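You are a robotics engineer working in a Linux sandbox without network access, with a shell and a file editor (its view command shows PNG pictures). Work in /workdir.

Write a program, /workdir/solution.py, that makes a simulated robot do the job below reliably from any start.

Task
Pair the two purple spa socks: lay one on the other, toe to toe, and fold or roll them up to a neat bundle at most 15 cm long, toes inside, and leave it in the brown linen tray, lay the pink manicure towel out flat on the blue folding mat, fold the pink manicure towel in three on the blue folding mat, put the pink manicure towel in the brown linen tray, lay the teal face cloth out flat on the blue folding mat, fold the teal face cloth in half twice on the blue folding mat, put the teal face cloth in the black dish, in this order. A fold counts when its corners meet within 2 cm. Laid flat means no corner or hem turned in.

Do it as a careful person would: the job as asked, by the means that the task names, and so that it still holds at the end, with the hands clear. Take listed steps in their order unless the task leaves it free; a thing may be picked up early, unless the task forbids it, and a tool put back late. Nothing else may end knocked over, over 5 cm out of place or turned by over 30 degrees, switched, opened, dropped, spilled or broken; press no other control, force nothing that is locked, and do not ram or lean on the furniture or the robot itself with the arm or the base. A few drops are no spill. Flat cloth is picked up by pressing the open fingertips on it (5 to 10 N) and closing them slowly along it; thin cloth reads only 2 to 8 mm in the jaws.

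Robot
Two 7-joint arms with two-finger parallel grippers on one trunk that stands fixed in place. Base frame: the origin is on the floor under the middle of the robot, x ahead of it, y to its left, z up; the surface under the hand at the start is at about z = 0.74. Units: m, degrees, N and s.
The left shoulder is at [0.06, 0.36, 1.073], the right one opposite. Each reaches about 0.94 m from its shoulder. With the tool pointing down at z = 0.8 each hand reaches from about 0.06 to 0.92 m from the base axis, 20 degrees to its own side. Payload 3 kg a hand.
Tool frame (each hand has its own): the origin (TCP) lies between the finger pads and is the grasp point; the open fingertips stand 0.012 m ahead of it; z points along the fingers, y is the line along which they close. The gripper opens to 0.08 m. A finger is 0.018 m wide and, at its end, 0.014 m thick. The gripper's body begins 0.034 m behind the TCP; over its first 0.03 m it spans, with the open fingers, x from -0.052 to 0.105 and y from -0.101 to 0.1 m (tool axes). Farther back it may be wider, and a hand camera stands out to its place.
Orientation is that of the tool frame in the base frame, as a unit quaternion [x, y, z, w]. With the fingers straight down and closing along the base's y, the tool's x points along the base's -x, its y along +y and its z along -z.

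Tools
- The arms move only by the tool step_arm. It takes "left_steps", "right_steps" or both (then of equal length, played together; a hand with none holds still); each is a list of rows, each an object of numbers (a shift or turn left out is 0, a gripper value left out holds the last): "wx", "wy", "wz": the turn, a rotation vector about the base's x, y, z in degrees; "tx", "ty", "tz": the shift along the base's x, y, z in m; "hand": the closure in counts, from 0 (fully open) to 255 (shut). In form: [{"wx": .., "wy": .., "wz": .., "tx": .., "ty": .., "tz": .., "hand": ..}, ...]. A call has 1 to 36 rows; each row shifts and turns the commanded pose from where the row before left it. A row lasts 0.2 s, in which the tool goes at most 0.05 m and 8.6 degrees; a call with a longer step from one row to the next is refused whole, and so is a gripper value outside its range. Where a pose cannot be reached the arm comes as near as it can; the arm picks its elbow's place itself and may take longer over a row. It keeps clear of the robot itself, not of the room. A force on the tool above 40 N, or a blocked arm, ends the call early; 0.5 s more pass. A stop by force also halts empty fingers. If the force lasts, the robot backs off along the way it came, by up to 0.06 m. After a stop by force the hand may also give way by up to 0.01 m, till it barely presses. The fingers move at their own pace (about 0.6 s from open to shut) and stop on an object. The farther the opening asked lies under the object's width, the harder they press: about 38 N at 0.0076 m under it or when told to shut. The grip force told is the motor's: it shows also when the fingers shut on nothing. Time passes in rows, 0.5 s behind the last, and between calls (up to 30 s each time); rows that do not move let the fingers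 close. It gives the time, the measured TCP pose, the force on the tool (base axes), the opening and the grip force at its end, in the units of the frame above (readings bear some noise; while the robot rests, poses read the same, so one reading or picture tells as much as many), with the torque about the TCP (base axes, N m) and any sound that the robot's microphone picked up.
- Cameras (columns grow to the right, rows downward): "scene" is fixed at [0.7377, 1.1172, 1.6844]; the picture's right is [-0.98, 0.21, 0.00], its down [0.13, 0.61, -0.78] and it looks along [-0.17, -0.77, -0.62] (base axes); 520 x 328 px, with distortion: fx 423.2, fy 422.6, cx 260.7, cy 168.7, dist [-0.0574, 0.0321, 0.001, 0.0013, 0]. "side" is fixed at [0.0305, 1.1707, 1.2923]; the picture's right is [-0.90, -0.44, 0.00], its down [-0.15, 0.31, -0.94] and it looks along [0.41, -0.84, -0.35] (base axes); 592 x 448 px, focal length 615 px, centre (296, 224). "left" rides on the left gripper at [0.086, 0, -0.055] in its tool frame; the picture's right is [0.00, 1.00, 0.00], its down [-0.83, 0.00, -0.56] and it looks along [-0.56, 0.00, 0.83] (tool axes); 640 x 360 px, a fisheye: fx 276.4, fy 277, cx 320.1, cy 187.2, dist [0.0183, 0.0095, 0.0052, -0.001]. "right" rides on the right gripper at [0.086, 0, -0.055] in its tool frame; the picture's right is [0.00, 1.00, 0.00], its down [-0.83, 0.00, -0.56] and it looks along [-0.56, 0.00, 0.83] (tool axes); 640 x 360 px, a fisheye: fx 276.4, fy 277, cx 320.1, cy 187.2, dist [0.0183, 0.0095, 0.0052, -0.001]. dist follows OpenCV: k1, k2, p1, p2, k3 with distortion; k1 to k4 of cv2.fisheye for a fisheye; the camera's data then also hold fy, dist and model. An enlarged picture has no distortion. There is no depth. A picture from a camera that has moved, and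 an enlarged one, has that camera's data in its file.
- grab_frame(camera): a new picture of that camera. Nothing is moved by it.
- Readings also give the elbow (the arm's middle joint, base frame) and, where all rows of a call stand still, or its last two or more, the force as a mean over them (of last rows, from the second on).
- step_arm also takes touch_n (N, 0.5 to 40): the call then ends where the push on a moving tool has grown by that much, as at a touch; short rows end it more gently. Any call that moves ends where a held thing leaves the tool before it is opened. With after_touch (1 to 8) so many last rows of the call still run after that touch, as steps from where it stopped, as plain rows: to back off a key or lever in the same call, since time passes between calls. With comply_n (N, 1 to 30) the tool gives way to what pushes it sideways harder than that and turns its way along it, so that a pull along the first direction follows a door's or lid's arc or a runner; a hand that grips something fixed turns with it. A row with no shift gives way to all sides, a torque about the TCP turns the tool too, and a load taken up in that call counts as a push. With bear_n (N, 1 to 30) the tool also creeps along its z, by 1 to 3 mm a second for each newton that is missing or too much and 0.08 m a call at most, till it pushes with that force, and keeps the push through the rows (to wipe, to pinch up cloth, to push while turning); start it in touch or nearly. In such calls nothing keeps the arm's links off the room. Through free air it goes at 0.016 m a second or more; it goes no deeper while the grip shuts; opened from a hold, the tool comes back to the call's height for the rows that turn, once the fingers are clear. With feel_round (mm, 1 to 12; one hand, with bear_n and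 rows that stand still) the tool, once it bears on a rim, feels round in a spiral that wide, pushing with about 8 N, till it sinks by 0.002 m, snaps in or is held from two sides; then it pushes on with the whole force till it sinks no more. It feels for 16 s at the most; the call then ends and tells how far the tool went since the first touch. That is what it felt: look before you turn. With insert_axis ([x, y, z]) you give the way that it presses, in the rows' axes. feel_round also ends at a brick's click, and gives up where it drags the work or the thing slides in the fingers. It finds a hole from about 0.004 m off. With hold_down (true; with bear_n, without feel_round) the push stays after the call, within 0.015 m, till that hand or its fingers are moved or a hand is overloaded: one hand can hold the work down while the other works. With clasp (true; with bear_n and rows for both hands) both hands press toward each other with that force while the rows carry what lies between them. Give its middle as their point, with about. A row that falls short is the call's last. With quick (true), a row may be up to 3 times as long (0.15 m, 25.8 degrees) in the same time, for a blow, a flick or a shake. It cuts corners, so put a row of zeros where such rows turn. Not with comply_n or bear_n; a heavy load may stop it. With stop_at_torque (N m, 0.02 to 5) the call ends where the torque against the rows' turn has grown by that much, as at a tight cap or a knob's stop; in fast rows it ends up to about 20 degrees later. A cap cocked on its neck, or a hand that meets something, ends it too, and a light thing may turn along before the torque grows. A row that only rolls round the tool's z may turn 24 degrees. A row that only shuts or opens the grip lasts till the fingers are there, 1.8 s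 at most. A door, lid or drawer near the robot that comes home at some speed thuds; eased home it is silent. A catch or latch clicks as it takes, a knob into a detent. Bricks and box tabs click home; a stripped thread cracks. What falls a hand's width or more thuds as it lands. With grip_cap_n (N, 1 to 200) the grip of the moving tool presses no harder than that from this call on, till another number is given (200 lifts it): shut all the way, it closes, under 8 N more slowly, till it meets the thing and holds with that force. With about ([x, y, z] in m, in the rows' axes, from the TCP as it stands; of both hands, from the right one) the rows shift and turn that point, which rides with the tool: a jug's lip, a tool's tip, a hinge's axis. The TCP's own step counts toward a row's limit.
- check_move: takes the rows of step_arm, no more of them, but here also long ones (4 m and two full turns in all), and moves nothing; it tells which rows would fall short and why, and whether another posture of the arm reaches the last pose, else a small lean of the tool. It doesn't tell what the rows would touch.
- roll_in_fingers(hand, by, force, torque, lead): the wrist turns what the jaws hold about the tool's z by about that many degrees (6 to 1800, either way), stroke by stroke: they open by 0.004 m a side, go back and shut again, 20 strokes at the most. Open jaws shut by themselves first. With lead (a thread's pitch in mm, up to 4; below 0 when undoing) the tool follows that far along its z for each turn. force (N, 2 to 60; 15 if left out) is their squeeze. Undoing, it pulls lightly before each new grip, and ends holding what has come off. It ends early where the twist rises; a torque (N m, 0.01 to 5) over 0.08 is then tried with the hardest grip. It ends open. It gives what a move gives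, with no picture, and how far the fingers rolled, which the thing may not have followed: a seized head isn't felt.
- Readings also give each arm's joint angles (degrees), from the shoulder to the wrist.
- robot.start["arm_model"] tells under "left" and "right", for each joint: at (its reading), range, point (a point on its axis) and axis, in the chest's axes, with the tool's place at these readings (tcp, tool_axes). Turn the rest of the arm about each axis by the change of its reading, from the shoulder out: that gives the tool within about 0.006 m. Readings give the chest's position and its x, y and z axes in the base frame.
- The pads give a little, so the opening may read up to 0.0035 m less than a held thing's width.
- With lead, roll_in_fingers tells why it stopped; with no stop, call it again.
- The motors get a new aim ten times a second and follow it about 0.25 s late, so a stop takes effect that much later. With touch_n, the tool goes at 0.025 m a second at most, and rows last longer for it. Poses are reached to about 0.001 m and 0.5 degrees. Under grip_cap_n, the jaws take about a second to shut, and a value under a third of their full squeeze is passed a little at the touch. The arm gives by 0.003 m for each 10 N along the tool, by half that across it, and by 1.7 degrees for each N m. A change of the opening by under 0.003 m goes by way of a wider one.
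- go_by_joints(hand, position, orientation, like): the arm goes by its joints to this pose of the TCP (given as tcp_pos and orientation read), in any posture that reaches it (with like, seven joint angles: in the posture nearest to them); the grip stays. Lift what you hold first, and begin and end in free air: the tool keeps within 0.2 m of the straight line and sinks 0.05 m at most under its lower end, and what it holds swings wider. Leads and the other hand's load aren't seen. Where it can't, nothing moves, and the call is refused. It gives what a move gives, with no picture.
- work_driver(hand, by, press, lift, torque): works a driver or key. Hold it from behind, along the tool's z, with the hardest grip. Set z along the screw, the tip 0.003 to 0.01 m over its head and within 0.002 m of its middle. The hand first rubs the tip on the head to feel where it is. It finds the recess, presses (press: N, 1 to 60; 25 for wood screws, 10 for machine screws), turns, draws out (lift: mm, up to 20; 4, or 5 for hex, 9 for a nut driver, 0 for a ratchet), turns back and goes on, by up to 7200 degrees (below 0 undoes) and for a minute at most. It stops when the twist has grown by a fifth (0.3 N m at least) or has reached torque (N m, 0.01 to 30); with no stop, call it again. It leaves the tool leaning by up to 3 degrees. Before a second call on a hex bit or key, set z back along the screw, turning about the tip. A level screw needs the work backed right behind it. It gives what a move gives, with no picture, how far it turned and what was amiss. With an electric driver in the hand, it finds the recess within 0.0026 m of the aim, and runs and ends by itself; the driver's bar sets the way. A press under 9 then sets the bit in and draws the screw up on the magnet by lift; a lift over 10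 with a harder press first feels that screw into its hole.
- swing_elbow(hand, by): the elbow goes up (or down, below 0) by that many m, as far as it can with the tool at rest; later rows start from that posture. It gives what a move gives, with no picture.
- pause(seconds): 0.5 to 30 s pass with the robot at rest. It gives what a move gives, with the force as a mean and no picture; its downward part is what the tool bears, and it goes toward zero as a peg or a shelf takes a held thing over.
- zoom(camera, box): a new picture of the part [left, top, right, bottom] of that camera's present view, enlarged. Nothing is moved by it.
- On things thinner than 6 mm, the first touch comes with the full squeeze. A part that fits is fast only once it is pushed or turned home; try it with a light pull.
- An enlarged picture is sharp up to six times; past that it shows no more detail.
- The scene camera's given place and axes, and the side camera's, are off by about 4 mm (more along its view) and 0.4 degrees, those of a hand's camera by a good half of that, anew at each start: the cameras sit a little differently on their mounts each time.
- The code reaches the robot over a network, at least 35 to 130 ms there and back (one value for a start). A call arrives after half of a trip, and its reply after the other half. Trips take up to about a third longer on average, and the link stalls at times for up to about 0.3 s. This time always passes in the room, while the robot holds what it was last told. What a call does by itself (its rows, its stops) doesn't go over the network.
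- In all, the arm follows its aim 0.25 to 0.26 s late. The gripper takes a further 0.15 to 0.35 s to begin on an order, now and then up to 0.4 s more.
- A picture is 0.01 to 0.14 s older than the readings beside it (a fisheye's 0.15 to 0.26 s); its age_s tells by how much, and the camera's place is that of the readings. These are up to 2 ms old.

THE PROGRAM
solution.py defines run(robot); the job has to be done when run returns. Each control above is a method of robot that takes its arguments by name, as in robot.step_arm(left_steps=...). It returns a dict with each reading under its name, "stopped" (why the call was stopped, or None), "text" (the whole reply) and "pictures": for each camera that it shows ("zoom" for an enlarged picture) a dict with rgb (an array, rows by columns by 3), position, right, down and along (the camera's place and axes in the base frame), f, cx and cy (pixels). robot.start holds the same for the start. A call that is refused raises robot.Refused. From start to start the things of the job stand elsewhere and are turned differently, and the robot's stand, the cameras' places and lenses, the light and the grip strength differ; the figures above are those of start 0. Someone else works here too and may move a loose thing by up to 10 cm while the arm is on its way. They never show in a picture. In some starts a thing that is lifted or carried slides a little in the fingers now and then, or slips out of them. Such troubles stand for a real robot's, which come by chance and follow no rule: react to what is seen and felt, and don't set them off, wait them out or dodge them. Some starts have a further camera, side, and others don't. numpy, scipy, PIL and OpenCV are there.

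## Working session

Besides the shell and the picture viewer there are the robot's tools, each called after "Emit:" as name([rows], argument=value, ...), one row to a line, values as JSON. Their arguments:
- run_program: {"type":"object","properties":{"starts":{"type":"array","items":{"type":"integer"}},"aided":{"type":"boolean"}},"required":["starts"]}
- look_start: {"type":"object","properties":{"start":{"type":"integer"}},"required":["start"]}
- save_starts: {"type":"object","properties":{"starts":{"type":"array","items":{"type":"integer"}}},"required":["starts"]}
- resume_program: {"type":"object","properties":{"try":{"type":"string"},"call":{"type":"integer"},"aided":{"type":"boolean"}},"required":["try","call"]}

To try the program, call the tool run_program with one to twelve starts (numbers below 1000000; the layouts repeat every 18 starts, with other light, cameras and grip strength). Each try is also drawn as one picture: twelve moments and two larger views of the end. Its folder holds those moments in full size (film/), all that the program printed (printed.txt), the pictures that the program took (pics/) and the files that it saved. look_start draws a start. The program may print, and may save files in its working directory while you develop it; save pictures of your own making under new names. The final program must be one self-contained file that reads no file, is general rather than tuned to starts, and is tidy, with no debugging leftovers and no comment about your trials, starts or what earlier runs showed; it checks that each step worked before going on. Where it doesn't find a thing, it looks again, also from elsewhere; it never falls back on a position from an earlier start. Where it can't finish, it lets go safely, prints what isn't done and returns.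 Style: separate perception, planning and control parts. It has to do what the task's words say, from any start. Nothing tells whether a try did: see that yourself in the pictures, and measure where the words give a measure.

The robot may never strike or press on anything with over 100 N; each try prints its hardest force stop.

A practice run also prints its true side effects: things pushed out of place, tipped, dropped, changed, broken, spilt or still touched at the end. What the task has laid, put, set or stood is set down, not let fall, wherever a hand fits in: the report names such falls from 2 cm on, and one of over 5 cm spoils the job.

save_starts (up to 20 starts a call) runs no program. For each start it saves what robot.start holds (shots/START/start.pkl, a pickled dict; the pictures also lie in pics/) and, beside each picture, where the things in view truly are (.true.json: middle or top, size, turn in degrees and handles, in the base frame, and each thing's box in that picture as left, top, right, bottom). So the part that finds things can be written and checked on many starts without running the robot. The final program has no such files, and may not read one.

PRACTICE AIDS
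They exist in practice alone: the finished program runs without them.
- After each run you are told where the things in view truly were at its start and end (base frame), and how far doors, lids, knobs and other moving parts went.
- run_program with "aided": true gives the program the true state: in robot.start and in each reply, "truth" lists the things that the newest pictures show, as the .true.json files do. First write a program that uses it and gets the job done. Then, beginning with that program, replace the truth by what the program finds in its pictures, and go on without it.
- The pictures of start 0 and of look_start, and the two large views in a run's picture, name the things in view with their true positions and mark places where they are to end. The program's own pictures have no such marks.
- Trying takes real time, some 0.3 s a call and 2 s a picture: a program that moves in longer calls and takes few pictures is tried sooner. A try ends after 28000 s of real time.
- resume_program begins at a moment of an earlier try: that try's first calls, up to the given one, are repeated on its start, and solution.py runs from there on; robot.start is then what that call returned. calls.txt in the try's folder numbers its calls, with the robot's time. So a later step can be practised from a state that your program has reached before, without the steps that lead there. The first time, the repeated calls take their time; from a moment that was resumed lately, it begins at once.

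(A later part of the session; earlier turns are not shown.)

```bash
cd /workdir/dev; cat p0_head.py p1_perception.py
```

```text
"""Pairs and bundles two socks, and flattens, folds and stows a towel and a face cloth.

The file has four parts: perception (pictures to shapes on the table), planning (shapes to
grips and paths), control (grips and paths to robot calls) and the job that ties them together.
Lengths are in metres and angles in degrees, in the base frame.
"""
from contextlib import suppress
from dataclasses import dataclass, replace
from functools import cached_property
from itertools import combinations

import cv2
import numpy as np
from scipy.spatial.transform import Rotation

cv2.setNumThreads(1)

HANDS = ("left", "right")
SIDE = {"left": 1.0, "right": -1.0}
OTHER = {"left": "right", "right": "left"}
SHOULDER = {"left": np.array([0.06, 0.36, 1.073]), "right": np.array([0.06, -0.36, 1.073])}
X, Y = np.array([1.0, 0.0]), np.array([0.0, 1.0])
TABLE_Z = 0.74
MAT_Z = 0.743
FINGERTIP = 0.012           # how far the fingertips stand ahead of the TCP
FULL_OPENING = 0.08
CAMERA_IN_TOOL = np.array([0.086, 0.0, -0.055])
CAMERA_AXES_IN_TOOL = np.array([[0.0, 1.0, 0.0], [-0.8274, 0.0, -0.5617], [-0.5617, 0.0, 0.8274]])


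def unit(v):
    v = np.asarray(v, float)
    return v / (np.linalg.norm(v) + 1e-12)


def dist(a, b):
    return float(np.linalg.norm(np.asarray(a, float) - np.asarray(b, float)))


def heading(v):
    return float(np.degrees(np.arctan2(v[1], v[0])))


def direction(angle):
    return np.array([np.cos(np.radians(angle)), np.sin(np.radians(angle))])


def perp(v):
    return np.array([-v[1], v[0]])


def turned(v, angle):
    return v * np.cos(np.radians(angle)) + perp(v) * np.sin(np.radians(angle))


def cross(a, b):
    return a[..., 0] * b[..., 1] - a[..., 1] * b[..., 0]


def wrap(angle, middle=0.0, period=360.0):
    return (angle - middle + period / 2) % period - period / 2 + middle


def at(xy, z):
    return np.array([xy[0], xy[1], z], float)


# ======================================================================== perception

# Hue range, least saturation and least brightness of each coloured thing.
COLOURS = {
    "purple": (243, 305, 0.18, 0.10),
    "pink": (312, 372, 0.14, 0.20),
    "teal": (155, 196, 0.36, 0.08),
    "blue": (208, 236, 0.27, 0.12),
    "brown": (13, 33, 0.24, 0.12),
}


def project(picture, points):
    """Pixel columns and rows at which a picture shows base-frame points."""
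    d = points - picture["position"]
    x, y, z = d @ picture["right"], d @ picture["down"], d @ picture["along"]
    k = picture.get("dist")
    if picture.get("model") == "fisheye":
        r = np.hypot(x, y) + 1e-9
        t = np.arctan2(r, z)
        t2 = t * t
        scale = t * (1 + t2 * (k[0] + t2 * (k[1] + t2 * (k[2] + t2 * k[3])))) / r
        u, v = x * scale, y * scale
    else:
        z = np.maximum(z, 1e-3)
        u, v = x / z, y / z
        if k is not None:
            r2 = u * u + v * v
            scale = 1 + r2 * (k[0] + r2 * (k[1] + r2 * k[4]))
            u, v = (u * scale + 2 * k[2] * u * v + k[3] * (r2 + 2 * u * u),
                    v * scale + k[2] * (r2 + 2 * v * v) + 2 * k[3] * u * v)
    return u * picture["f"] + picture["cx"], v * picture.get("fy", picture["f"]) + picture["cy"]


def clear_of_fingers(picture, points, wide_open):
    """Which points a hand's round lens shows above the fingers, and between them if they are wide open."""
    d = points - picture["position"]
    x, y, z = d @ picture["right"], d @ picture["down"], d @ picture["along"]
    return (z > 0.52 * np.hypot(x, y)) & ((y < 0.24 * z) | (wide_open & (np.abs(x) < 0.3 * z) & (y < 0.6 * z)))


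class Grid:
    """A map of part of the table: rows run along x and columns along y."""

    def __init__(self, middle, half, cell):
        self.cell = cell
        self.origin = np.asarray(middle, float)[:2] - half
        self.shape = tuple(int(n) for n in np.round(2 * np.ones(2) * half / cell))

    def points(self, z):
        rows, cols = np.indices(self.shape, dtype=np.float32)
        return np.dstack([self.origin[0] + rows * self.cell, self.origin[1] + cols * self.cell, z + 0 * rows])

    def to_world(self, col_row):
        return np.asarray(col_row, float)[..., ::-1] * self.cell + self.origin

    def to_cell(self, xy):
        return ((np.asarray(xy, float) - self.origin) / self.cell)[..., ::-1]

    def sample(self, layer, xy):
        cells = np.round(self.to_cell(xy)).astype(int)
        return layer[np.clip(cells[..., 1], 0, self.shape[0] - 1), np.clip(cells[..., 0], 0, self.shape[1] - 1)]

    def mark(self, xy):
        """A mask of the cells in which these points lie."""
        cols, rows = np.round(self.to_cell(xy)).astype(int).T
        inside = (rows >= 0) & (rows < self.shape[0]) & (cols >= 0) & (cols < self.shape[1])
        mask = np.zeros(self.shape, np.uint8)
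        mask[rows[inside], cols[inside]] = 1
        return mask


def rectify(picture, grid, z, wide_open=True):
    """The picture laid onto the grid at height z, and the cells that it shows."""
    points = grid.points(z)
    u, v = project(picture, points)
    rows, cols = picture["rgb"].shape[:2]
    seen = (u >= 0) & (u <= cols - 1) & (v >= 0) & (v <= rows - 1) & clear_of_fingers(picture, points, wide_open)
    rgb = cv2.remap(picture["rgb"], u.astype(np.float32), v.astype(np.float32), cv2.INTER_LINEAR)
    return rgb, seen


def colour_mask(rgb, colour, darkest=0.55):
    hue, sat, val = cv2.split(cv2.cvtColor(cv2.GaussianBlur(rgb, (3, 3), 0).astype(np.float32) / 255,
                                           cv2.COLOR_RGB2HSV))
    if colour == "black":
        surround = cv2.morphologyEx(cv2.blur(val, (5, 5)), cv2.MORPH_CLOSE, np.ones((91, 91), np.uint8))
        return (val < darkest * surround) & (sat * val < 0.075)
    low, high, least_sat, least_val = COLOURS[colour]
    mask = ((hue - low) % 360 <= high - low) & (sat >= least_sat) & (val >= least_val)
    if colour == "pink":    # in glare it is nearly white
        mask |= ((hue - 285) % 360 <= 77) & (sat >= 0.035) & (val >= 0.8)
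    return mask


def disc(radius):
    return cv2.getStructuringElement(cv2.MORPH_ELLIPSE, (2 * radius + 1, 2 * radius + 1))


def blobs(mask, grid, least_area):
    """Filled connected parts of a mask, the largest first."""
    mask = cv2.morphologyEx(mask.astype(np.uint8), cv2.MORPH_OPEN, disc(1))
    mask = cv2.morphologyEx(mask, cv2.MORPH_CLOSE, disc(1))
    contours = cv2.findContours(mask, cv2.RETR_EXTERNAL, cv2.CHAIN_APPROX_NONE)[0]
    shapes = [Shape(grid, c) for c in contours if cv2.contourArea(c) * grid.cell ** 2 >= least_area]
    return sorted(shapes, key=lambda shape: -shape.area)


class Shape:
    """The outline of a thing seen from above, with its tightest rectangle."""

    def __init__(self, grid, contour):
        self.grid, self.contour = grid, contour
        self.mask = cv2.drawContours(np.zeros(grid.shape, np.uint8), [contour], -1, 1, -1)
        moments = cv2.moments(contour)
        self.area = moments["m00"] * grid.cell ** 2
        self.middle = grid.to_world([moments["m10"] / moments["m00"], moments["m01"] / moments["m00"]])
        outline = grid.to_world(contour[:, 0])
        if cross(outline, np.roll(outline, -1, 0)).sum() < 0:
            outline = outline[::-1]
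        self.outline = resample(outline, 0.001)
        self.box = grid.to_world(cv2.boxPoints(cv2.minAreaRect(contour)))
        a, b = self.box[1] - self.box[0], self.box[2] - self.box[1]
        a, b = sorted((a, b), key=lambda side: -np.linalg.norm(side))
        self.length, self.width, self.axis = np.linalg.norm(a) + grid.cell, np.linalg.norm(b) + grid.cell, unit(a)
        self.centre = self.box.mean(0)

    @property
    def points(self):
        return self.grid.to_world(np.argwhere(self.mask)[:, ::-1])

    @property
    def hull(self):
        return Shape(self.grid, cv2.convexHull(self.contour))

    @property
    def diameter(self):
        tips = self.outline[::3]
        return float(np.linalg.norm(tips[:, None] - tips[None], axis=2).max())

    def side_towards(self, way):
        """The outward direction of the rectangle's side that faces that way, and its distance from the centre."""
        sides = [(sign * axis, size / 2) for axis, size in ((self.axis, self.length), (perp(self.axis), self.width))
                 for sign in (1, -1)]
        return max(sides, key=lambda side: side[0] @ way)

    def clearance(self, points):
        """How far inside the rectangle each of these points lies; below 0 it is outside."""
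        offsets = np.abs((points - self.centre) @ np.c_[self.axis, perp(self.axis)])
        return (np.array([self.length, self.width]) / 2 - offsets).min(-1)

    def contains(self, cloth):
        """Whether a cloth lies inside the rectangle, but for a tip at most."""
        return np.mean(self.clearance(cloth.surface[:, :2]) > 0) > 0.98


def resample(loop, step):
    """A closed line smoothed a little and cut into equal steps."""
    loop = sum(np.roll(loop, k, 0) for k in (-1, 0, 1)) / 3
    loop = np.vstack([loop, loop[:1]])
    run = np.r_[0, np.cumsum(np.linalg.norm(np.diff(loop, axis=0), axis=1))]
    s = np.arange(0, run[-1], step)
    return np.c_[np.interp(s, run, loop[:, 0]), np.interp(s, run, loop[:, 1])]


@dataclass(frozen=True)
class Thing:
    """A thing of the job. One that keeps its form has its outline at z; sizes are as it lies flat."""
    name: str
    colour: str
    length: float
    width: float
    z: float = MAT_Z + 0.004
    rigid: bool = False

    @property
    def area(self):
        return self.length * self.width

    @property
    def diagonal(self):
        return float(np.hypot(self.length, self.width))


MAT = Thing("blue folding mat", "blue", 0.48, 0.34, MAT_Z, True)
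TRAY = Thing("brown linen tray", "brown", 0.32, 0.29, TABLE_Z + 0.03, True)
DISH = Thing("black dish", "black", 0.20, 0.20, TABLE_Z + 0.025, True)
SOCKS = Thing("purple spa socks", "purple", 0.38, 0.08, TABLE_Z + 0.003)
TOWEL = Thing("pink manicure towel", "pink", 0.38, 0.26)
FACE_CLOTH = Thing("teal face cloth", "teal", 0.26, 0.26)
THINGS = (MAT, TRAY, DISH, SOCKS, TOWEL, FACE_CLOTH)
TABLE_MAP = Grid((0.63, 0.0), np.array([0.45, 0.81]), 0.003)
TABLE_HALF_WIDTH = 0.66
WALL_BEHIND_MAT = 0.52      # from the middle of the mat


def is_whole(shape, seen):
    """Whether a shape keeps off the edge of what the picture shows."""
    return not (shape.mask > cv2.erode(seen.astype(np.uint8), disc(2), borderValue=0)).any()


def on_table(grid, mat):
    """The cells of a grid that lie on the table with the mat."""
    if mat is None:
        return np.ones(grid.shape, bool)
    offsets = grid.points(0)[..., :2] - mat.centre
    return (offsets[..., 0] > -mat.width / 2 - 0.022) & (np.abs(offsets[..., 1]) < TABLE_HALF_WIDTH)


def find_thing(picture, thing, mat):
    """The shapes of a thing in a wide picture, the likeliest first."""
    rgb, seen = rectify(picture, TABLE_MAP, thing.z)
    allowed = seen & on_table(TABLE_MAP, None if thing is MAT else mat)
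    if not thing.rigid:
        return blobs(colour_mask(rgb, thing.colour) & allowed, TABLE_MAP, 0.003)
    found = []
    for darkest in (0.45, 0.55, 0.66) if thing.colour == "black" else (None,):
        for rough in blobs(colour_mask(rgb, thing.colour, darkest) & allowed, TABLE_MAP, 0.012):
            solid = blobs(cv2.morphologyEx(rough.mask, cv2.MORPH_OPEN, disc(6)), TABLE_MAP, 0.02)
            for shape, penalty in [(shape, 0.0) for shape in solid] + [(rough.hull, 0.02)]:
                misfit = max(abs(shape.length / thing.length - 1), abs(shape.width / thing.width - 1)) + penalty
                if misfit < 0.2 and shape.area > 0.6 * shape.length * shape.width and is_whole(shape, seen):
                    found.append((misfit, shape))
    return [shape for _, shape in sorted(found, key=lambda pair: pair[0])]


def displacement(picture, thing, points, mat):
    """How far a thing has moved from the points that it took up, by a picture that shows part of it."""
    grid, most = Grid(points.mean(0), 0.36, 0.003), 37
    rgb, seen = rectify(picture, grid, thing.z, wide_open=False)
    seen &= on_table(grid, mat)
    for other in THINGS:
        if other is not thing and not other.rigid:
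            seen &= ~colour_mask(rgb, other.colour)
    if not seen.any():
        return np.zeros(2)
    rgb[~seen] = np.percentile(rgb[seen], 90)
    found = colour_mask(rgb, thing.colour) & seen
    eye = picture["position"]
    shown = eye[:2] + (points[:, :2] - eye[:2]) * (eye[2] - thing.z) / np.maximum(eye[2] - points[:, 2:], 0.02)
    expected = cv2.morphologyEx(grid.mark(shown), cv2.MORPH_CLOSE, disc(3))
    evidence = np.pad(np.where(found, 1, -1) * seen, most).astype(np.float32)
    misfits = (found.sum() - cv2.matchTemplate(evidence, expected.astype(np.float32), cv2.TM_CCORR)) * grid.cell ** 2
    shifts = (np.moveaxis(np.indices(misfits.shape), 0, -1) - most) * grid.cell
    best = np.unravel_index((misfits + 0.02 * np.linalg.norm(shifts, axis=2)).argmin(), misfits.shape)
    if thing.rigid or np.linalg.norm(shifts[best]) > 0.015: note("displacement", thing.colour, shifts[best], "misfit %.1f of %.1f, found %.1f" % (misfits[best] * 1e4, misfits[most, most] * 1e4, found.sum() * 0.09))  # DEV
    is_sure = np.linalg.norm(shifts[best]) > 0.027 and misfits[most, most] > 2 * misfits[best] + 0.002
    return shifts[best] if is_sure else np.zeros(2)


def camera_offset(pictures, grid):
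    """By how much a hand's camera stands lower than it is said to, told by the ends of the mat
    as seen from two places."""
    middles = []
    for picture in pictures:
        rgb = rectify(picture, grid, MAT_Z)[0].astype(float)
        third = len(rgb) // 3
        slope = np.diff((rgb[third:-third, :, 2] - rgb[third:-third, :, 0]).mean(0))
        across = (np.arange(len(slope)) - len(slope) / 2) * grid.cell
        ends = [np.where(np.abs(across + sign * MAT.length / 2) < 0.02, sign * slope, 0) for sign in (1, -1)]
        if min(end.max() for end in ends) < 3:
            return 0.0
        middles.append(np.mean([np.average(across, weights=np.maximum(end - 0.3 * end.max(), 0)) for end in ends]))
    first, second = (picture["position"] for picture in pictures)
    if abs(first[1] - second[1]) < 0.05:
        return 0.0
    parallax = (middles[1] - middles[0]) / (first[1] - second[1])
    return float(np.clip(parallax * (first[2] - MAT_Z), -0.015, 0.015))


def grain(rgb, mask):
    """The fine pattern of the cloth inside the mask, free of its outline and of the lighting."""
    weight = cv2.erode(mask.astype(np.uint8), disc(1)).astype(np.float32)
    light = np.log(rgb.astype(np.float32).sum(2) + 30)
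    fine, coarse = (cv2.GaussianBlur(light * weight, (0, 0), s) / (cv2.GaussianBlur(weight, (0, 0), s) + 1e-4)
                    for s in (0.7, 3.0))
    return np.tanh((fine - coarse) / 0.04) * weight


class Cloth:
    """A cloth seen from two places: its outline, and how high its top lies at each point."""

    def __init__(self, shape, rgb, eye, z, heights, whole):
        self.shape, self.rgb, self.eye, self.z, self.heights, self.whole = shape, rgb, eye, z, heights, whole

    def height_near(self, xy, radius=0.008):
        col, row = np.round(self.shape.grid.to_cell(xy)).astype(int)
        n = int(radius / self.shape.grid.cell)
        patch = self.heights[max(row - n, 0):row + n + 1, max(col - n, 0):col + n + 1]
        return float(np.nanmedian(patch)) if np.isfinite(patch).any() else self.z

    def true_place(self, xy, z):
        """Where a point of the map really is if it lies at height z."""
        return self.eye[:2] + (xy - self.eye[:2]) * (self.eye[2] - z) / (self.eye[2] - self.z)

    def level(self, percent):
        """The height under which that share of the cloth's top lies."""
        known = self.heights[np.isfinite(self.heights)]
        return float(np.percentile(known, percent)) if known.size else self.z

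    @property
    def ridge(self):
        return self.level(97) - self.level(25)

    @property
    def is_measured(self):
        """Whether the two views agreed on most of the cloth."""
        return np.isfinite(self.heights).sum() > 0.5 * self.shape.mask.sum()

    @cached_property
    def outline(self):
        """The four sides that follow the cloth best, at the height of its edge."""
        outline = fit_outline(self.shape)
        sharp = [corner.on_map for corner in find_corners(self) if corner.likeness > 0.4]
        corners = np.array([next((point for point in sharp if dist(point, corner) < 0.012), corner) for corner in outline.corners])
        return Outline(self.true_place(corners, max(self.level(30) - 0.004, self.z)), outline.stray)

    @property
    def surface(self):
        """The points of the cloth's top, in space."""
        heights = np.nan_to_num(self.heights, nan=self.level(50)).astype(np.float32)
        heights = cv2.medianBlur(heights, 5)[self.shape.mask > 0][:, None]
        return np.c_[self.true_place(self.shape.points, heights), heights]


def stereo_heights(grid, z, eyes, patterns, levels):
    """For each cell of the first view, the level at which the second view agrees with it best."""
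    def blur(a):
        return cv2.GaussianBlur(a, (0, 0), 3.0)

    costs = []
    for level in levels:
        first, second = ((eye[2] - level) / (eye[2] - z) for eye in eyes)
        a, b = (grid.to_cell(eye[:2]) for eye in eyes)
        shift = b + (a * (1 - first) - b) / second
        warp = np.float32([[first / second, 0, shift[0]], [0, first / second, shift[1]]])
        moved = cv2.warpAffine(patterns[1], warp, grid.shape[::-1], flags=cv2.INTER_LINEAR | cv2.WARP_INVERSE_MAP)
        costs.append(blur((patterns[0] - moved) ** 2) / (blur(patterns[0] ** 2 + moved ** 2) + 1e-4))
    costs = np.array(costs)
    best = np.clip(costs.argmin(0), 1, len(levels) - 2)
    below, here, above = (np.take_along_axis(costs, (best + k)[None], 0)[0] for k in (-1, 0, 1))
    between = np.clip(0.5 * (below - above) / (below + above - 2 * here + 1e-6), -1, 1)
    return np.where(here < 0.45, levels[best] + between * (levels[1] - levels[0]), np.nan)


def see_cloths(pictures, grid, z, colour):
    """The cloths of that colour in two pictures, the largest first."""
    views = [rectify(picture, grid, z) for picture in pictures]
    masks = [colour_mask(rgb, colour) & seen for rgb, seen in views]
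    eyes = [picture["position"] for picture in pictures]
    patterns = [grain(rgb, mask) for (rgb, _), mask in zip(views, masks)]
    heights = stereo_heights(grid, z, eyes, patterns, np.arange(TABLE_Z - 0.008, TABLE_Z + 0.08, 0.002))
    return [Cloth(shape, views[0][0], eyes[0], z, np.where(shape.mask, heights, np.nan), is_whole(shape, views[0][1]))
            for shape in blobs(masks[0], grid, 0.002)]


@dataclass
class Corner:
    """A point of the outline that may be a corner of the cloth."""
    point: np.ndarray
    on_map: np.ndarray
    edges: tuple        # unit vectors along the outline, ahead and behind
    angle: float
    height: float
    likeness: float     # 0 to 1: square, sharp, straight-edged and lying low

    @property
    def inward(self):
        return unit(self.edges[0] + self.edges[1])


def fit_line(points):
    middle = points.mean(0)
    _, spread, axes = np.linalg.svd(points - middle, full_matrices=False)
    along = axes[0] * np.sign(axes[0] @ (points[-1] - points[0]))
    return middle, along, spread[1] / np.sqrt(len(points))


def meet(p, u, q, v):
    return p + u * cross(q - p, v) / cross(u, v)


def turn_between(a, b):
    return np.degrees(np.arctan2(cross(a, b), (a * b).sum(-1)))


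def find_corners(cloth):
    """The jutting points of a cloth's outline, rated by how much they look like its corners."""
    outline = cloth.shape.outline
    count = len(outline)
    angles = turn_between(np.roll(outline, -14, 0) - outline, np.roll(outline, 14, 0) - outline) % 360
    corners, taken = [], []
    for i in np.argsort(angles):
        if angles[i] > 140:
            break
        if any(min(abs(i - j), count - abs(i - j)) < 18 for j in taken):
            continue
        taken.append(i)
        (p, u, bend_u), (q, v, bend_v) = (fit_line(outline[(i + sign * np.arange(4, 24)) % count]) for sign in (1, -1))
        angle = turn_between(u, v) % 360
        if not 5 < angle < 160:
            continue
        tip = meet(p, u, q, v)
        blunt = np.linalg.norm(outline - tip, axis=1).min()
        point = tip if blunt < 0.004 else outline[i]
        height = cloth.height_near(point + 0.014 * unit(u + v))
        doubt = (((angle - 93) / 14) ** 2 + (max(0, blunt - 0.0012) / 0.0015) ** 2
                 + ((bend_u + bend_v) / 0.0012) ** 2 + min(2.0, (max(0, height - MAT_Z - 0.009) / 0.010) ** 2))
        corners.append(Corner(cloth.true_place(point, height), point, (u, v), angle, height, float(np.exp(-doubt / 2))))
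    return corners


@dataclass
class Outline:
    """A four-sided cloth: its corners in turn, and how far the outline strays from them."""
    corners: np.ndarray
    stray: float

    @property
    def sides(self):
        return np.linalg.norm(np.roll(self.corners, -1, 0) - self.corners, axis=1)

    @property
    def middle(self):
        return self.corners.mean(0)

    def facing(self, way):
        """The corners, beginning with the two that end the side which faces that way."""
        outward = (self.corners + np.roll(self.corners, -1, 0)) / 2 - self.middle
        return np.roll(self.corners, -int(np.argmax([unit(o) @ way for o in outward])), 0)


def gap_to_side(points, a, b):
    share = np.clip((points - a) @ (b - a) / ((b - a) @ (b - a)), 0, 1)
    return np.linalg.norm(points - a - share[:, None] * (b - a), axis=1), share


def fit_outline(shape):
    """The four straight sides that follow a shape's outline best."""
    points = shape.outline
    corners = shape.box if cross(shape.box[1] - shape.box[0], shape.box[2] - shape.box[1]) > 0 else shape.box[::-1]
    for _ in range(3):
        gaps, shares = map(np.array, zip(*(gap_to_side(points, corners[i], corners[(i + 1) % 4]) for i in range(4))))
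        lines = []
        for i in range(4):
            own = points[(gaps.argmin(0) == i) & (np.abs(shares[i] - 0.5) < 0.44)]
            if len(own) < 20:
                return Outline(corners, 1.0)
            lines.append(fit_line(own)[:2])
        if any(abs(cross(lines[i - 1][1], lines[i][1])) < 0.5 for i in range(4)):
            return Outline(corners, 1.0)
        corners = np.array([meet(*lines[i - 1], *lines[i]) for i in range(4)])
    missing = max(np.linalg.norm(points - corner, axis=1).min() for corner in corners)
    return Outline(corners, float(max(gaps.min(0).max(), 0.7 * missing)))


def is_flat(cloth, linen):
    """Whether a cloth lies spread to its full size, with no ridge and no corner or hem turned in."""
    outline = cloth.outline
    sharp = [corner.on_map for corner in find_corners(cloth) if corner.likeness > 0.15]
    note("flat?", "%.3f" % (cloth.shape.area / linen.length / linen.width), outline.sides.round(3), "stray %.4f ridge %.4f" % (outline.stray, cloth.level(97) - cloth.level(25)), "base %.4f" % cloth.level(25), [int(100 * c.likeness) for c in find_corners(cloth)])  # DEV
    return (cloth.shape.area > 0.96 * linen.area and outline.stray < 0.0105 and cloth.ridge < 0.008
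            and all(any(dist(corner, point) < 0.015 for point in sharp) for corner in outline.corners))


def lies_square(shape, linen, mat):
    """Whether a cloth's sides, and its length if it has one, run like those of the mat."""
    return (shape.side_towards(mat.axis)[0] @ mat.axis > 0.95
            and (linen.length == linen.width or abs(shape.axis @ mat.axis) > 0.9))


class Weave:
    """The pattern of a cloth as it lay flat. It shows mirrored on a flap that is turned over,
    which tells where the flap's corners lie even if no edge shows."""

    PATCH = 21      # half the side of the patch that is looked for, in cells
    INSETS = ((0.027, 0.027), (0.03, 0.048), (0.05, 0.03), (0.09, 0.035))

    def __init__(self, cloth):
        self.grid, self.outline, self.pattern = cloth.shape.grid, cloth.outline, grain(cloth.rgb, cloth.shape.mask)

    def flap_ends(self, cloth, way, share, guesses):
        """Where the ends of that share of the hem which faced that way lie now, or None if they don't show."""
        a, b = self.outline.facing(way)[:2]
        along, now_along = unit(b - a), unit(guesses[1] - guesses[0])
        mirror = np.c_[now_along, -perp(now_along)] @ np.array([along, perp(along)])
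        ends = []
        for end, sign, guess in zip((a, a + (b - a) * share), (1, -1), guesses):
            found = (self._find(cloth, end, sign * along * aside + perp(along) * deep, mirror, guess) for aside, deep in self.INSETS)
            ends.append(next((place for place in found if place is not None), None))
        return None if any(end is None for end in ends) else np.array(ends)

    def _find(self, cloth, point, inset, mirror, guess):
        """Where a point of the flat cloth lies now, told by the patch that far inside it."""
        grid, n = cloth.shape.grid, self.PATCH
        pattern, expected = grain(cloth.rgb, cloth.shape.mask), guess + mirror @ inset
        scale = (cloth.eye[2] - cloth.z) / (cloth.eye[2] - cloth.height_near(expected, 0.02))
        offsets = (np.moveaxis(np.indices((2 * n + 1, 2 * n + 1)), 0, -1) - n) * grid.cell
        possible = ((np.linalg.norm(grid.points(0)[..., :2] - expected, axis=2) < 0.06)
                    & (cv2.blur(cloth.shape.mask.astype(np.float32), (2 * n, 2 * n)) > 0.8))[n:-n, n:-n]
        matches = []
        for angle in range(-15, 16, 3):
            warp = scale * np.c_[turned(mirror[:, 0], angle), turned(mirror[:, 1], angle)]
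            cells = self.grid.to_cell(point + inset + offsets @ np.linalg.inv(warp).T).astype(np.float32)
            patch = cv2.remap(self.pattern, cells[..., 0], cells[..., 1], cv2.INTER_LINEAR)
            _, score, _, cell = cv2.minMaxLoc(cv2.matchTemplate(pattern, patch, cv2.TM_CCOEFF_NORMED) * possible)
            matches.append((score, grid.to_world(np.add(cell, n)), warp))
        score, place, warp = max(matches, key=lambda match: match[0])
        note("  weave %.2f" % score)  # DEV
        return cloth.true_place(place - warp @ inset, cloth.height_near(place, 0.015)) if score > 0.45 else None


@dataclass
class Sock:
    """A sock lying stretched out: three points of its middle line."""
    toe: np.ndarray
    heel: np.ndarray
    cuff: np.ndarray
    shape: Shape

    @property
    def foot(self):
        return unit(self.toe - self.heel)

    @property
    def leg(self):
        return unit(self.cuff - self.heel)

    @property
    def bend(self):
        """Which way the sock bends, +1 or -1; it changes when the sock is turned over."""
        return np.sign(cross(self.foot, self.leg))

    @property
    def heel_side(self):
        return -unit(self.foot + self.leg)

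    def lies_like(self, other):
        return self.bend == other.bend and self.foot @ other.foot > 0.85 and dist(self.heel, other.heel) < 0.25


def fit_sock(shape):
    """The sock that a shape shows, or None if it is not one straight foot and one straight leg."""
    if not 0.30 < shape.length < 0.42:
        return None
    points = shape.points
    tips = shape.outline[::4]
    spans = np.linalg.norm(tips[:, None] - tips[None], axis=2)
    a, b = tips[list(np.unravel_index(spans.argmax(), spans.shape))]
    share = (points - a) @ (b - a) / spans.max() ** 2
    limbs = []
    for shares in (np.arange(0.40, 0.17, -0.02), np.arange(0.60, 0.83, 0.02)):
        middles = np.array([points[np.abs(share - s) < 0.01].mean(0) for s in shares])
        limbs.append(fit_line(middles))
    if max(limb[2] for limb in limbs) > 0.004 or not 20 < abs(turn_between(limbs[0][1], -limbs[1][1])) < 80:
        return None
    heel = meet(*limbs[0][:2], *limbs[1][:2])
    ends, taper = [], []
    for _, along, _ in limbs:
        run = (points - heel) @ along
        ends.append(heel + along * np.percentile(run, 99.8))
        last, before = (np.count_nonzero(np.abs(run - run.max() + d) < 0.008) for d in (0.012, 0.06))
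        taper.append(last / max(before, 1))
    toe = int(np.argmin(taper))
    return Sock(ends[toe], heel, ends[1 - toe], shape)


def part_beside(shapes, base):
    """The largest part of these shapes that lies beside the sock base, or None."""
    grid = shapes[0].grid
    covered = cv2.dilate(grid.mark(base.shape.points), disc(5))
    parts = blobs(sum(shape.mask for shape in shapes) > covered, grid, 0.0004)
    return parts[0] if parts else None


def covers(shapes, base):
    """Whether the shapes still take up the place of the sock base."""
    return shapes[0].grid.sample(sum(shape.mask for shape in shapes), base.shape.points).mean() > 0.9


def ends_along(cloth, way):
    """The two ends of a cloth, on the line that runs that way through its middle."""
    middle = cloth.shape.middle
    return [middle + way * run for run in np.percentile((cloth.surface[:, :2] - middle) @ way, [0.1, 99.9])]


def loose_end(shape, away_from):
    """The tip of a shape that lies farthest from a point, and the way it points."""
    points = shape.points
    gaps = np.linalg.norm(points - points[np.argmax(np.linalg.norm(points - away_from, axis=1))], axis=1)
    near, far = (points[np.abs(gaps - min(gap, share * gaps.max())) < 0.01].mean(0) for gap, share in ((0.05, 0.4), (0.09, 0.9)))
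    outward = unit(near - far)
    return near + outward * ((points[gaps < 0.07] - near) @ outward).max(), outward
```

```bash
cd /workdir/dev; cat p2_planning.py
```

```text
# ======================================================================== planning

ROW_TIME = 0.2
LONGEST_STRETCH = 0.695
SHORTEST_STRETCH = 0.255
TRAVEL_Z = 0.87             # the hands pass over everything on the table at this height
LAYER = 0.0035              # one thickness of cloth
FLOOR_Z = TABLE_Z + 0.004   # the inside of the tray and of the dish
YAW_MIDDLE = {"left": -75.0, "right": 75.0}     # the middle of each wrist's range


@dataclass(frozen=True, eq=False)
class Pose:
    """A hand's place. Yaw is where its back faces (the camera is on the opposite side) and
    the jaws close across that; pitch swings the fingers that way and roll to the left of it."""
    position: np.ndarray
    yaw: float = 0.0
    pitch: float = 0.0
    roll: float = 0.0

    @property
    def rotation(self):
        return (Rotation.from_euler("ZYX", [self.yaw, -self.pitch, self.roll], degrees=True)
                * Rotation.from_quat([0, 1, 0, 0]))

    @staticmethod
    def of(position, rotation, hand):
        yaw, pitch, roll = (rotation * Rotation.from_quat([0, 1, 0, 0])).as_euler("ZYX", degrees=True)
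        return Pose(position, wrap(yaw, YAW_MIDDLE[hand]), -pitch, roll)

    @property
    def xy(self):
        return self.position[:2]

    def shifted(self, by):
        return replace(self, position=self.position + by)

    def raised(self, by):
        return self.shifted([0, 0, by])

    def at_height(self, z):
        return replace(self, position=at(self.position, z))

    def moved_to(self, xy, z=None):
        return replace(self, position=at(xy, self.position[2] if z is None else z))

    def rolled(self, way, by):
        """The pose with the fingers swung along the jaws' line, to the side that lies that way."""
        return replace(self, roll=self.roll + by * np.sign(perp(direction(self.yaw)) @ way))

    def as_vector(self):
        return np.r_[self.position, self.yaw, self.pitch, self.roll]

    def towards(self, other, share):
        v = self.as_vector() + share * (other.as_vector() - self.as_vector())
        return Pose(v[:3], *v[3:])


def interpolate(paths, step, turn=8.2):
    """Cut the hands' paths into equally many rows that keep to the step limits."""
    count = max(len(path) for path in paths.values())
    ways = {hand: np.array([p.as_vector() for p in path + path[-1:] * (count - len(path))])
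            for hand, path in paths.items()}
    effort = np.full(count - 1, 1e-6)
    for way in ways.values():
        legs = np.diff(way, axis=0)
        effort = np.maximum.reduce([effort, np.linalg.norm(legs[:, :3], axis=1) / step,
                                    np.linalg.norm(legs[:, 3:], axis=1) / turn])
    run = np.r_[0, np.cumsum(effort)]
    marks = np.linspace(0, run[-1], int(np.ceil(run[-1])) + 1)[1:]
    return {hand: [Pose(v[:3], *v[3:]) for v in np.array([np.interp(marks, run, column) for column in way.T]).T]
            for hand, way in ways.items()}


def rest_pose(hand):
    return Pose(np.array([0.42, 0.46 * SIDE[hand], 1.08]), -30 * SIDE[hand])


def stretch(hand, pose):
    """How far the wrist has to be from the shoulder for this pose."""
    along = pose.rotation.apply([0, 0, 1])
    flange = pose.position - 0.207 * along - SHOULDER[hand]
    axial = flange @ along
    return float(np.hypot(axial, np.linalg.norm(flange - axial * along) - 0.088))


def within_reach(hand, pose, low_roll=14.0):
    """The pose, with the fingers leaning away from the shoulder or towards it as far as it takes to
    reach it. Near the table they roll by low_roll at most; with 0 they keep their roll. A hand that
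    leans away from the other one keeps most of that lean."""
    away, most_back = direction(heading(pose.position - SHOULDER[hand]) - pose.yaw), 6
    if stretch(hand, pose) < SHORTEST_STRETCH:
        away, most_back = -away, 6 if pose.pitch > 2 else 22
    most_pitch = max(pose.pitch, np.interp(pose.position[2], [0.78, TRAVEL_Z], [25, 50]))
    most_roll = max(abs(pose.roll), np.interp(pose.position[2], [0.78, TRAVEL_Z], [low_roll, 30]))
    for lean in np.arange(0, 48, 1.5):
        leaning = replace(pose, pitch=min(pose.pitch + max(lean * away[0], -most_back), most_pitch),
                          roll=float(np.clip(pose.roll + lean * away[1] * (low_roll > 0), -most_roll, most_roll)))
        if SHORTEST_STRETCH <= stretch(hand, leaning) <= LONGEST_STRETCH:
            break
    return leaning


def can_reach(hand, pose):
    return 0.215 < stretch(hand, pose) < LONGEST_STRETCH + 0.005


def clears_wall(pose, mat):
    """Whether the gripper's body keeps off the wall behind the table."""
    body = [(x, y, z) for x in (-0.052, 0.105) for y in (-0.101, 0.101) for z in (-0.034, -0.12)]
    return (pose.position + pose.rotation.apply(body))[:, 0].max() < mat.centre[0] + WALL_BEHIND_MAT - 0.01


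def hover(poses, height=0.06):
    return {hand: within_reach(hand, pose.raised(height)) for hand, pose in poses.items()}


def view_poses(hand, target, height, baseline=0.10):
    """Two poses side by side from which a hand's camera looks down on a place past its fingers."""
    for back in np.arange(0, 0.5, 0.02):
        tilted = Pose(np.zeros(3), 0.0, np.degrees(np.arctan2(back, height)) - 22)
        camera = at(target - X * back, TABLE_Z + height) - tilted.rotation.apply(CAMERA_IN_TOOL)
        poses = [replace(tilted, position=camera + [0, y * SIDE[hand], 0]) for y in (baseline, 0)]
        if all(stretch(hand, pose) <= LONGEST_STRETCH for pose in poses):
            break
    return poses


def nearer_hand(xy):
    return "left" if xy[1] > 0 else "right"


def yaw_for_closing(hand, closing, turn=0.0):
    """The yaw at which the jaws close along a direction, with room for the wrist to turn by that much."""
    return wrap(heading(closing) + 90, (0.8 if abs(turn) > 60 else 0.5) * YAW_MIDDLE[hand] - turn / 2, 180)


@dataclass(frozen=True, eq=False)
class Grip:
    """Where to pinch. The inner finger stays at point while the outer one, which starts an opening
    away in the direction outward, gathers the cloth against it. Scoop leans the outer finger lower."""
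    point: np.ndarray
    outward: np.ndarray
    height: float
    opening: float
    scoop: float = 0.0

    @staticmethod
    def at_edge(edge, outward, height, opening, scoop=3.0):
        """The grip whose outer finger comes down just outside a point of an edge."""
        return Grip(edge - outward * (opening - 0.005), outward, height, opening, scoop)

    def pose(self, hand, yaw, pitch=0.0):
        place = at(self.point + self.outward * self.opening / 2, self.height + FINGERTIP + 0.006)
        scooping = Pose(place, yaw, pitch).rolled(-self.outward, self.scoop)
        pose = within_reach(hand, scooping, 0.0)
        return pose if can_reach(hand, pose) else within_reach(hand, scooping, 4.0)

    def pose_for(self, hand, turn=0.0):
        return self.pose(hand, yaw_for_closing(hand, self.outward, turn))


def corner_grip(cloth, corner, outward, opening):
    """The grip nearest a corner that has cloth all the way from the inner finger to the outer one."""
    steps = np.arange(-0.09, 0.091, 0.002)
    offsets = np.array(np.meshgrid(steps, steps)).reshape(2, -1).T
    middles = corner.on_map + offsets[np.argsort(np.linalg.norm(offsets, axis=1))]
    spots = [outward * a + perp(outward) * b
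             for a in (-opening / 2 - 0.009, 0, opening / 2 - 0.008) for b in (-0.009, 0.009)]
    middle = middles[np.argmax(sum(cloth.shape.grid.sample(cloth.shape.mask, middles + spot) for spot in spots))]
    heights = [cloth.height_near(middle + outward * a * (opening / 2 + 0.007)) for a in (-1, 0, 1)]
    point = cloth.true_place(middle, np.median(heights)) - outward * opening / 2
    scoop = float(np.interp(heights[0] - heights[2], [0.003, 0.018], [0, V.get("scoop", 8)]))
    return Grip(point, outward, max(np.median(heights), MAT_Z + LAYER), opening, scoop)


def hem_grips(cloth, a, b):
    """The grips at two corners, both gathering from the hem between them."""
    across = perp(unit(b.point - a.point))
    outward = -across * np.sign(across @ (cloth.shape.middle - a.point))
    return [corner_grip(cloth, corner, outward, 0.055) for corner in (a, b)]


def middle_grip(cloth, outward):
    """A grip on the top layer in the middle of a cloth."""
    top = cloth.height_near(cloth.shape.middle, 0.02)
    return Grip(cloth.true_place(cloth.shape.middle, top) - outward * 0.02, outward, top, 0.045)


def hem_pulls(outline, way, by):
    """Where to press on the hem that faces that way, and how to draw it outward by that much."""
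    a, b, c, d = outline.facing(way)
    outward, inset = unit(a + b - c - d), unit(b - a) * 0.03
    return {Grip(point - outward * 0.05, outward, MAT_Z + LAYER, 0.02): outward * by for point in (a + inset, b - inset)}


def trail(end, way, hang, surface, drag=0.03):
    """Places of a hand that lays a hanging cloth down so that it trails behind, moving that way."""
    return [at(end - way * (hang + drag + 0.02), surface + hang + 0.04),
            at(end - way * (hang + drag - 0.035), surface + hang - 0.03),
            at(end - way * (0.03 + drag), surface + 0.052),
            at(end, surface + FINGERTIP + 0.028)]


def fold_arc(hand, start, end):
    """Poses that carry an edge up and over, low enough not to drag the part that stays."""
    width = dist(start.position, end.position)
    return [within_reach(hand, start.towards(end, share).raised(rise * width), 6.0)
            for share, rise in ((0.06, 0.09), (0.25, 0.23), (0.5, 0.33), (0.75, 0.25), (0.94, 0.09), (1.0, 0.0))]


def outward_lean(yaw, span):
    """How far two hands that stand back to back must lean apart to keep the arms clear."""
    return max(22 * min(1.0, abs(wrap(yaw + 90, 0, 180)) / 60), float(np.interp(span, [0.145, 0.235], [22, 0])))


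def hand_pair(middle, span, yaw, way=X, roll=0.0):
    """Both hands back to back; yaw is the heading from the left hand to the right one."""
    half, lean = at(direction(yaw), 0) * span / 2, outward_lean(yaw, span)
    return {"left": within_reach("left", Pose(middle - half, yaw, lean).rolled(way, roll)),
            "right": within_reach("right", Pose(middle + half, yaw + 180, lean).rolled(way, roll))}


def single_options(grip):
    """The ways to take a grip with one hand, as grips and poses, the nearer hand first."""
    nearer = nearer_hand(grip.point)
    return [({hand: grip}, {hand: grip.pose_for(hand)}) for hand in (nearer, OTHER[nearer])]


def pair_options(first, second):
    """The ways to share two grips between the hands, as grips and poses, the easier way first."""
    options = []
    for left, right in ((first, second), (second, first)):
        yaw = wrap(heading(right.point - left.point), -90)
        lean = outward_lean(yaw, dist(left.point, right.point))
        poses = {"left": left.pose("left", yaw, lean), "right": right.pose("right", yaw + 180, lean)}
        if abs(yaw + 90) < 128 and all(can_reach(hand, pose) for hand, pose in poses.items()):
            effort = max(abs(stretch(hand, Pose(p.position, p.yaw, lean)) - 0.45) for hand, p in poses.items())
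            options.append((effort + abs(yaw + 90) / 300, {"left": left, "right": right}, poses))
    return [option[1:] for option in sorted(options, key=lambda option: option[0])]


def pinched(grips, poses):
    """Where the hands may get to as they pinch, with a margin towards one another."""
    middle = np.mean([pose.xy for pose in poses.values()], 0)
    return {hand: within_reach(hand, pose.moved_to(pose.xy - grips[hand].outward * grips[hand].opening / 2
                                                   + unit(middle - pose.xy) * 0.01, MAT_Z + FINGERTIP))
            for hand, pose in poses.items()}


def by_hand(stages):
    """A list of poses for both hands as a path for each."""
    return {hand: [stage[hand] for stage in stages] for hand in stages[0]}


def sock_swing(hand, start, end, anchor, bulge):
    """Poses that lift one end of a sock while the other stays at anchor, swing it out towards bulge so
    that the heel comes down on that side, and lay it at end."""
    lift, length = 0.22, dist(start.xy, anchor)
    slack = min(0.99, (length - lift + 0.025) / length)
    stops = ((start, slack, lift, 0.3, 0), (end, slack, lift, 1, 0.096), (end, 0.84, 0.08, 1, 0.12), (end, 0.96, 0.035, 1, 0.042))
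    return [within_reach(hand, start.towards(end, done).moved_to(anchor + (over.xy - anchor) * share + bulge * out,
                                                                   TABLE_Z + FINGERTIP + height))
            for over, share, height, done, out in stops] + [within_reach(hand, end, 6.0)]


def rate_corner(corner):
    """How good a corner is to lift the cloth by."""
    return corner.likeness + 0.2 * (corner.angle < 110) - 4 * max(0, corner.point[0] - 0.74)


def rate_hems(shape, corners, linen):
    """Pairs of corners within reach of both hands, with the chance that they lie on one hem. On a cloth that
    is half open the hems lie straight, so two corners whose edges do not aim at each other are opposite ones."""
    cells = shape.points[::50]
    unaimed = np.interp(shape.area / linen.area, [0.46, 0.52], [0.4, 0.05])
    rated = []
    for a, b in combinations(corners, 2):
        span = b.point - a.point
        length = np.linalg.norm(span)
        if not 0.16 < length < linen.length + 0.02 or max(a.point[0], b.point[0]) > 0.76:
            continue
        aim_a, aim_b = (np.exp(-(min(abs(turn_between(edge, towards)) for edge in corner.edges) / 16) ** 2)
                        for corner, towards in ((a, span), (b, -span)))
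        both = a.likeness * b.likeness * (unaimed + (1 - unaimed) * (aim_a + aim_b) / 2)
        one = max(a.likeness * aim_a, b.likeness * aim_b) * min(1.0, length / linen.width) ** 2
        straight = aim_a * aim_b * min(1.0, length / linen.width) ** 2
        one_sided = np.clip(abs(np.mean(cross(span, cells - a.on_map) > 0) - 0.5) / 0.3 - 0.5, 0.05, 1)
        easy_to_lay = 1.4 if length > linen.width + 0.04 else 1.0
        rated.append(((both + 0.22 * one + 0.03 * straight) * one_sided * easy_to_lay, a, b))
    return rated


def place_on_mat(mat, linen):
    """Where to lay a cloth: well on the mat, and as far from the shoulders and the tray as that allows."""
    slack = np.array([mat.width - linen.width, mat.length - linen.length]) / 2 - 0.027
    return mat.centre + np.clip(np.array([0.55, linen.length / 2 - 0.13]) - mat.centre, -slack, slack)


def laying_options(linen, place, middle, yaw, span, side, bite):
    """Ways for two hands that hold a hem to lay the cloth out at place, the best first: the direction
    in which they move, the stages that swing them round, and those that lay it down."""
    by_short_hem = linen.length > linen.width > span
    size = linen.length if by_short_hem else linen.width
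    hang = size - bite + 0.008
    across = sorted((-180, 0), key=lambda goal: abs(goal - yaw))
    goals = across + [-90] if by_short_hem else [-90] + across * (linen.length == linen.width)
    for goal in goals:
        way = perp(direction(goal)) * side
        stops = trail(place + way * (hang - size / 2 + 0.01), way, hang, MAT_Z, 0.025)
        swing = [hand_pair(middle + (stops[0] - middle) * share, span - 0.006, yaw + (goal - yaw) * share)
                 for share in (0.2, 0.4, 0.6, 0.8, 1.0)]
        laying = [hand_pair(stop, span - 0.003, goal, way, roll) for stop, roll in zip(stops[1:], (0, 0, 18))]
        yield way, swing, laying


@dataclass(frozen=True, eq=False)
class Fold:
    """The side that faces way is laid over that share of the cloth."""
    way: np.ndarray
    share: float
    layers: int             # how many the flap has; a flap of one layer takes both hands
    top: float              # how far over the mat the fingertips let go of it
    beyond: tuple = (0, 0)  # where its two corners are to lie, from the exact places: further on,
    aside: float = 0.0      # and to the left of the way
    lead: float = 0.0       # how much further the hands go, as the flap falls back a little

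    def goals(self, outline):
        """Where the two corners of the flap are to lie."""
        a, b, c, d = outline.facing(self.way)
        exact = np.array([a + (d - a) * self.share, b + (c - b) * self.share])
        return exact + np.outer(self.beyond, unit(c + d - a - b)) + unit(b - a) * self.aside

    def errors(self, ends, goals):
        """How far each corner of the flap lies from its goal: further on, and aside. Aside the flap is
        taken as a whole; of a double one, only the first end has corners of the cloth."""
        aside = unit(goals[1] - goals[0])
        errors = (ends - goals) @ np.c_[perp(aside), aside]
        errors[:, 1] = errors[:, 1].mean() if self.layers == 1 else errors[0, 1]
        return errors

    def gap(self, errors):
        """How far apart corners that should meet may be with these errors."""
        return np.hypot(np.abs(self.beyond) + np.abs(errors[:, 0]), abs(self.aside) + np.abs(errors[:, 1])).max()

    def lanes(self, ends, inset):
        """The points between two ends at which the hands work."""
        step = unit(ends[1] - ends[0]) * inset
        return [ends[0] + step, ends[1] - step] if self.layers == 1 else [ends.mean(0)]

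    def moves(self, outline):
        """Each grip, with the place to which its point goes."""
        corners = outline.facing(self.way)
        outward, moves = unit(corners[:2].sum(0) - corners[2:].sum(0)), {}
        for edge, goal in zip(self.lanes(corners[:2], 0.016), self.lanes(self.goals(outline), 0.016)):
            grip = Grip.at_edge(edge, outward, MAT_Z + LAYER + 0.0115 * (self.layers - 1),
                                V.get("bite%d" % self.layers, 0.045), 3.0 * self.layers)
            moves[grip] = goal + outward * (dist(edge, grip.point) - self.lead)
        return moves

    def nudges(self, ends, errors):
        """Where to press on a flap whose corners lie at ends and how to draw it to undo these errors, and by
        how much a hand that does so alone has to turn."""
        aside = unit(ends[1] - ends[0])
        grips = [Grip(lane - perp(aside) * 0.02, -perp(aside), MAT_Z + 0.6 * self.top, 0.05) for lane in self.lanes(ends, 0.025)]
        pulls = -errors * [1.1, 1.25] @ np.array([perp(aside), aside])
        if len(grips) == 1:
            return {grips[0]: pulls.mean(0)}, heading([dist(*ends), errors[0, 0] - errors[1, 0]])
        return dict(zip(grips, pulls)), 0.0

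    def sides_after(self, outline):
        """The lengths that the outline's sides should have after the fold, beginning with the fold line."""
        return Outline(outline.facing(self.way), 0).sides * np.array([1, 1 - self.share / 2] * 2)

    def misfit(self, before, after):
        """How far the outline after the fold is from what it should be."""
        return max(np.abs(Outline(after.facing(self.way), 0).sides - self.sides_after(before)).max(), after.stray)


# The inner layer of a double fold takes the shorter way round and comes out ahead of the outer one,
# so the face cloth's first flap is laid a little aside and its second one a little short.
TOWEL_FOLDS = (Fold(Y, 2 / 3, 1, 0.013, beyond=(-0.006, -0.006)), Fold(-Y, 1.0, 1, 0.023, lead=0.002))
FACE_CLOTH_FOLDS = (Fold(-X, 1.0, 1, 0.013, aside=0.009), Fold(Y, 1.0, 2, 0.028, beyond=(-0.011, -0.004), lead=-0.002))


@dataclass(frozen=True)
class Tow:
    """How a folded cloth is towed into its container by one raised end. That is an open end, where the
    layers can slide back to where they were; gripping a folded edge would roll it."""
    container: Thing
    scoop: float
    height: float       # of the fingertips over the mat on the way
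    last_height: float  # and over the container's floor when they let go
    length: float       # how far behind the hand the cloth bears on the table
    beyond: float       # how much further the hand goes, as the cloth falls back

    def grip(self, outline, lead):
        a, b, c, d = outline.facing(lead)
        return Grip.at_edge((a + b) / 2, unit(a + b - c - d), MAT_Z + 0.022, V.get("towbite", 0.06) if self.container is DISH else 0.06, self.scoop)

    def approach(self, hand, start, outward, stops):
        """Poses that raise the end and tow it through some places, the hand turning as the cloth does."""
        first = start.moved_to(start.xy - outward * self.height / 3.5, MAT_Z + FINGERTIP + self.height)
        tail, poses = first.xy - outward * self.length, [first]
        for before, after in zip([first.xy] + stops, stops):
            for place in np.linspace(before, after, int(dist(before, after) / 0.04) + 2)[1:]:
                tail = place + unit(tail - place) * self.length
                poses.append(Pose(at(place, first.position[2]), first.yaw + turn_between(outward, place - tail)))
        return [within_reach(hand, pose, 6.0) for pose in poses]

    def landing(self, hand, end, way, yaw):
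        """Poses that bring the held end in that way and lower it at end."""
        last = Pose(at(end + way * self.beyond, FLOOR_Z + FINGERTIP + self.last_height), yaw)
        return [within_reach(hand, pose, 6.0) for pose in (last.moved_to(last.xy - way * 0.05, MAT_Z + FINGERTIP + self.height), last)]


TOWEL_TOW = Tow(TRAY, 3.0, 0.075, 0.034, 0.14, 0.008)
FACE_CLOTH_TOW = Tow(DISH, 8.0, 0.06, 0.026, 0.08, 0.013)


def sock_lane(hand, mat, base, shapes):
    """Where to lay out a sock: the place of its toe end, the way to trail it and the way its foot points."""
    if hand == "right":
        return mat.centre + Y * 0.15, Y, Y
    if base:
        way = unit(base.toe - base.cuff)
        beside = perp(way) * np.sign(perp(way) @ (mat.centre + [0.04, 0.38] - base.shape.middle))
        return base.toe - base.foot * 0.05 + beside * 0.135, way, base.foot
    taken = np.concatenate([shape.outline[:, 1] for shape in shapes])
    lanes = [mat.centre + offset for offset in ([-0.08, 0.36], [-0.08, 0.51], [-0.11, 0.18])]
    return max(lanes, key=lambda lane: min(np.abs(taken - lane[1]).min(), 0.09)), -X, -X


def tray_halves(tray):
    """The middles of the tray's near half and far half, and the way along them away from the mat."""
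    outward, half = tray.side_towards(X)
    return tray.centre - outward * (half / 2 - 0.003), tray.centre + outward * (half / 2 - 0.011), tray.side_towards(-Y)[0]


def berth(container, shape, mat):
    """Where a folded cloth is to lie in a container, the way it comes in, and the places it passes on its way there."""
    if container is TRAY:
        _, goal, way = tray_halves(shape)
        return goal, way, [goal - way * 0.16 + X * 0.02]
    way = shape.side_towards(direction(-65))[0]
    gate = shape.centre - way * 0.115
    past_tray = np.maximum(gate + [-0.015, 0.10], mat.centre + [0.19, -0.11])
    return shape.centre, way, [past_tray, gate]


def bundle_grip(cloth, outward):
    """A grip that reaches right through the bundle, over its last fold, which faces outward."""
    points = cloth.surface[:, :2]
    middle = points.mean(0)
    edge = middle + outward * (np.percentile((points - middle) @ outward, 99) - 0.01)
    return Grip.at_edge(edge, outward, TABLE_Z + 0.025, FULL_OPENING)


def bundle_route(grip, tray, mat):
    """The hand that takes the bundle, where it brings it, and whether that is in the tray."""
    near, _, way = tray_halves(tray)
    if can_reach("right", grip.pose_for("right")) and grip.point[1] < mat.centre[1] + mat.length / 2:
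        return "right", near - way * 0.06, True
    return "left", np.array([mat.centre[0] + 0.03, np.clip(0.0, mat.centre[1] - 0.1, mat.centre[1] + 0.1)]), False
```

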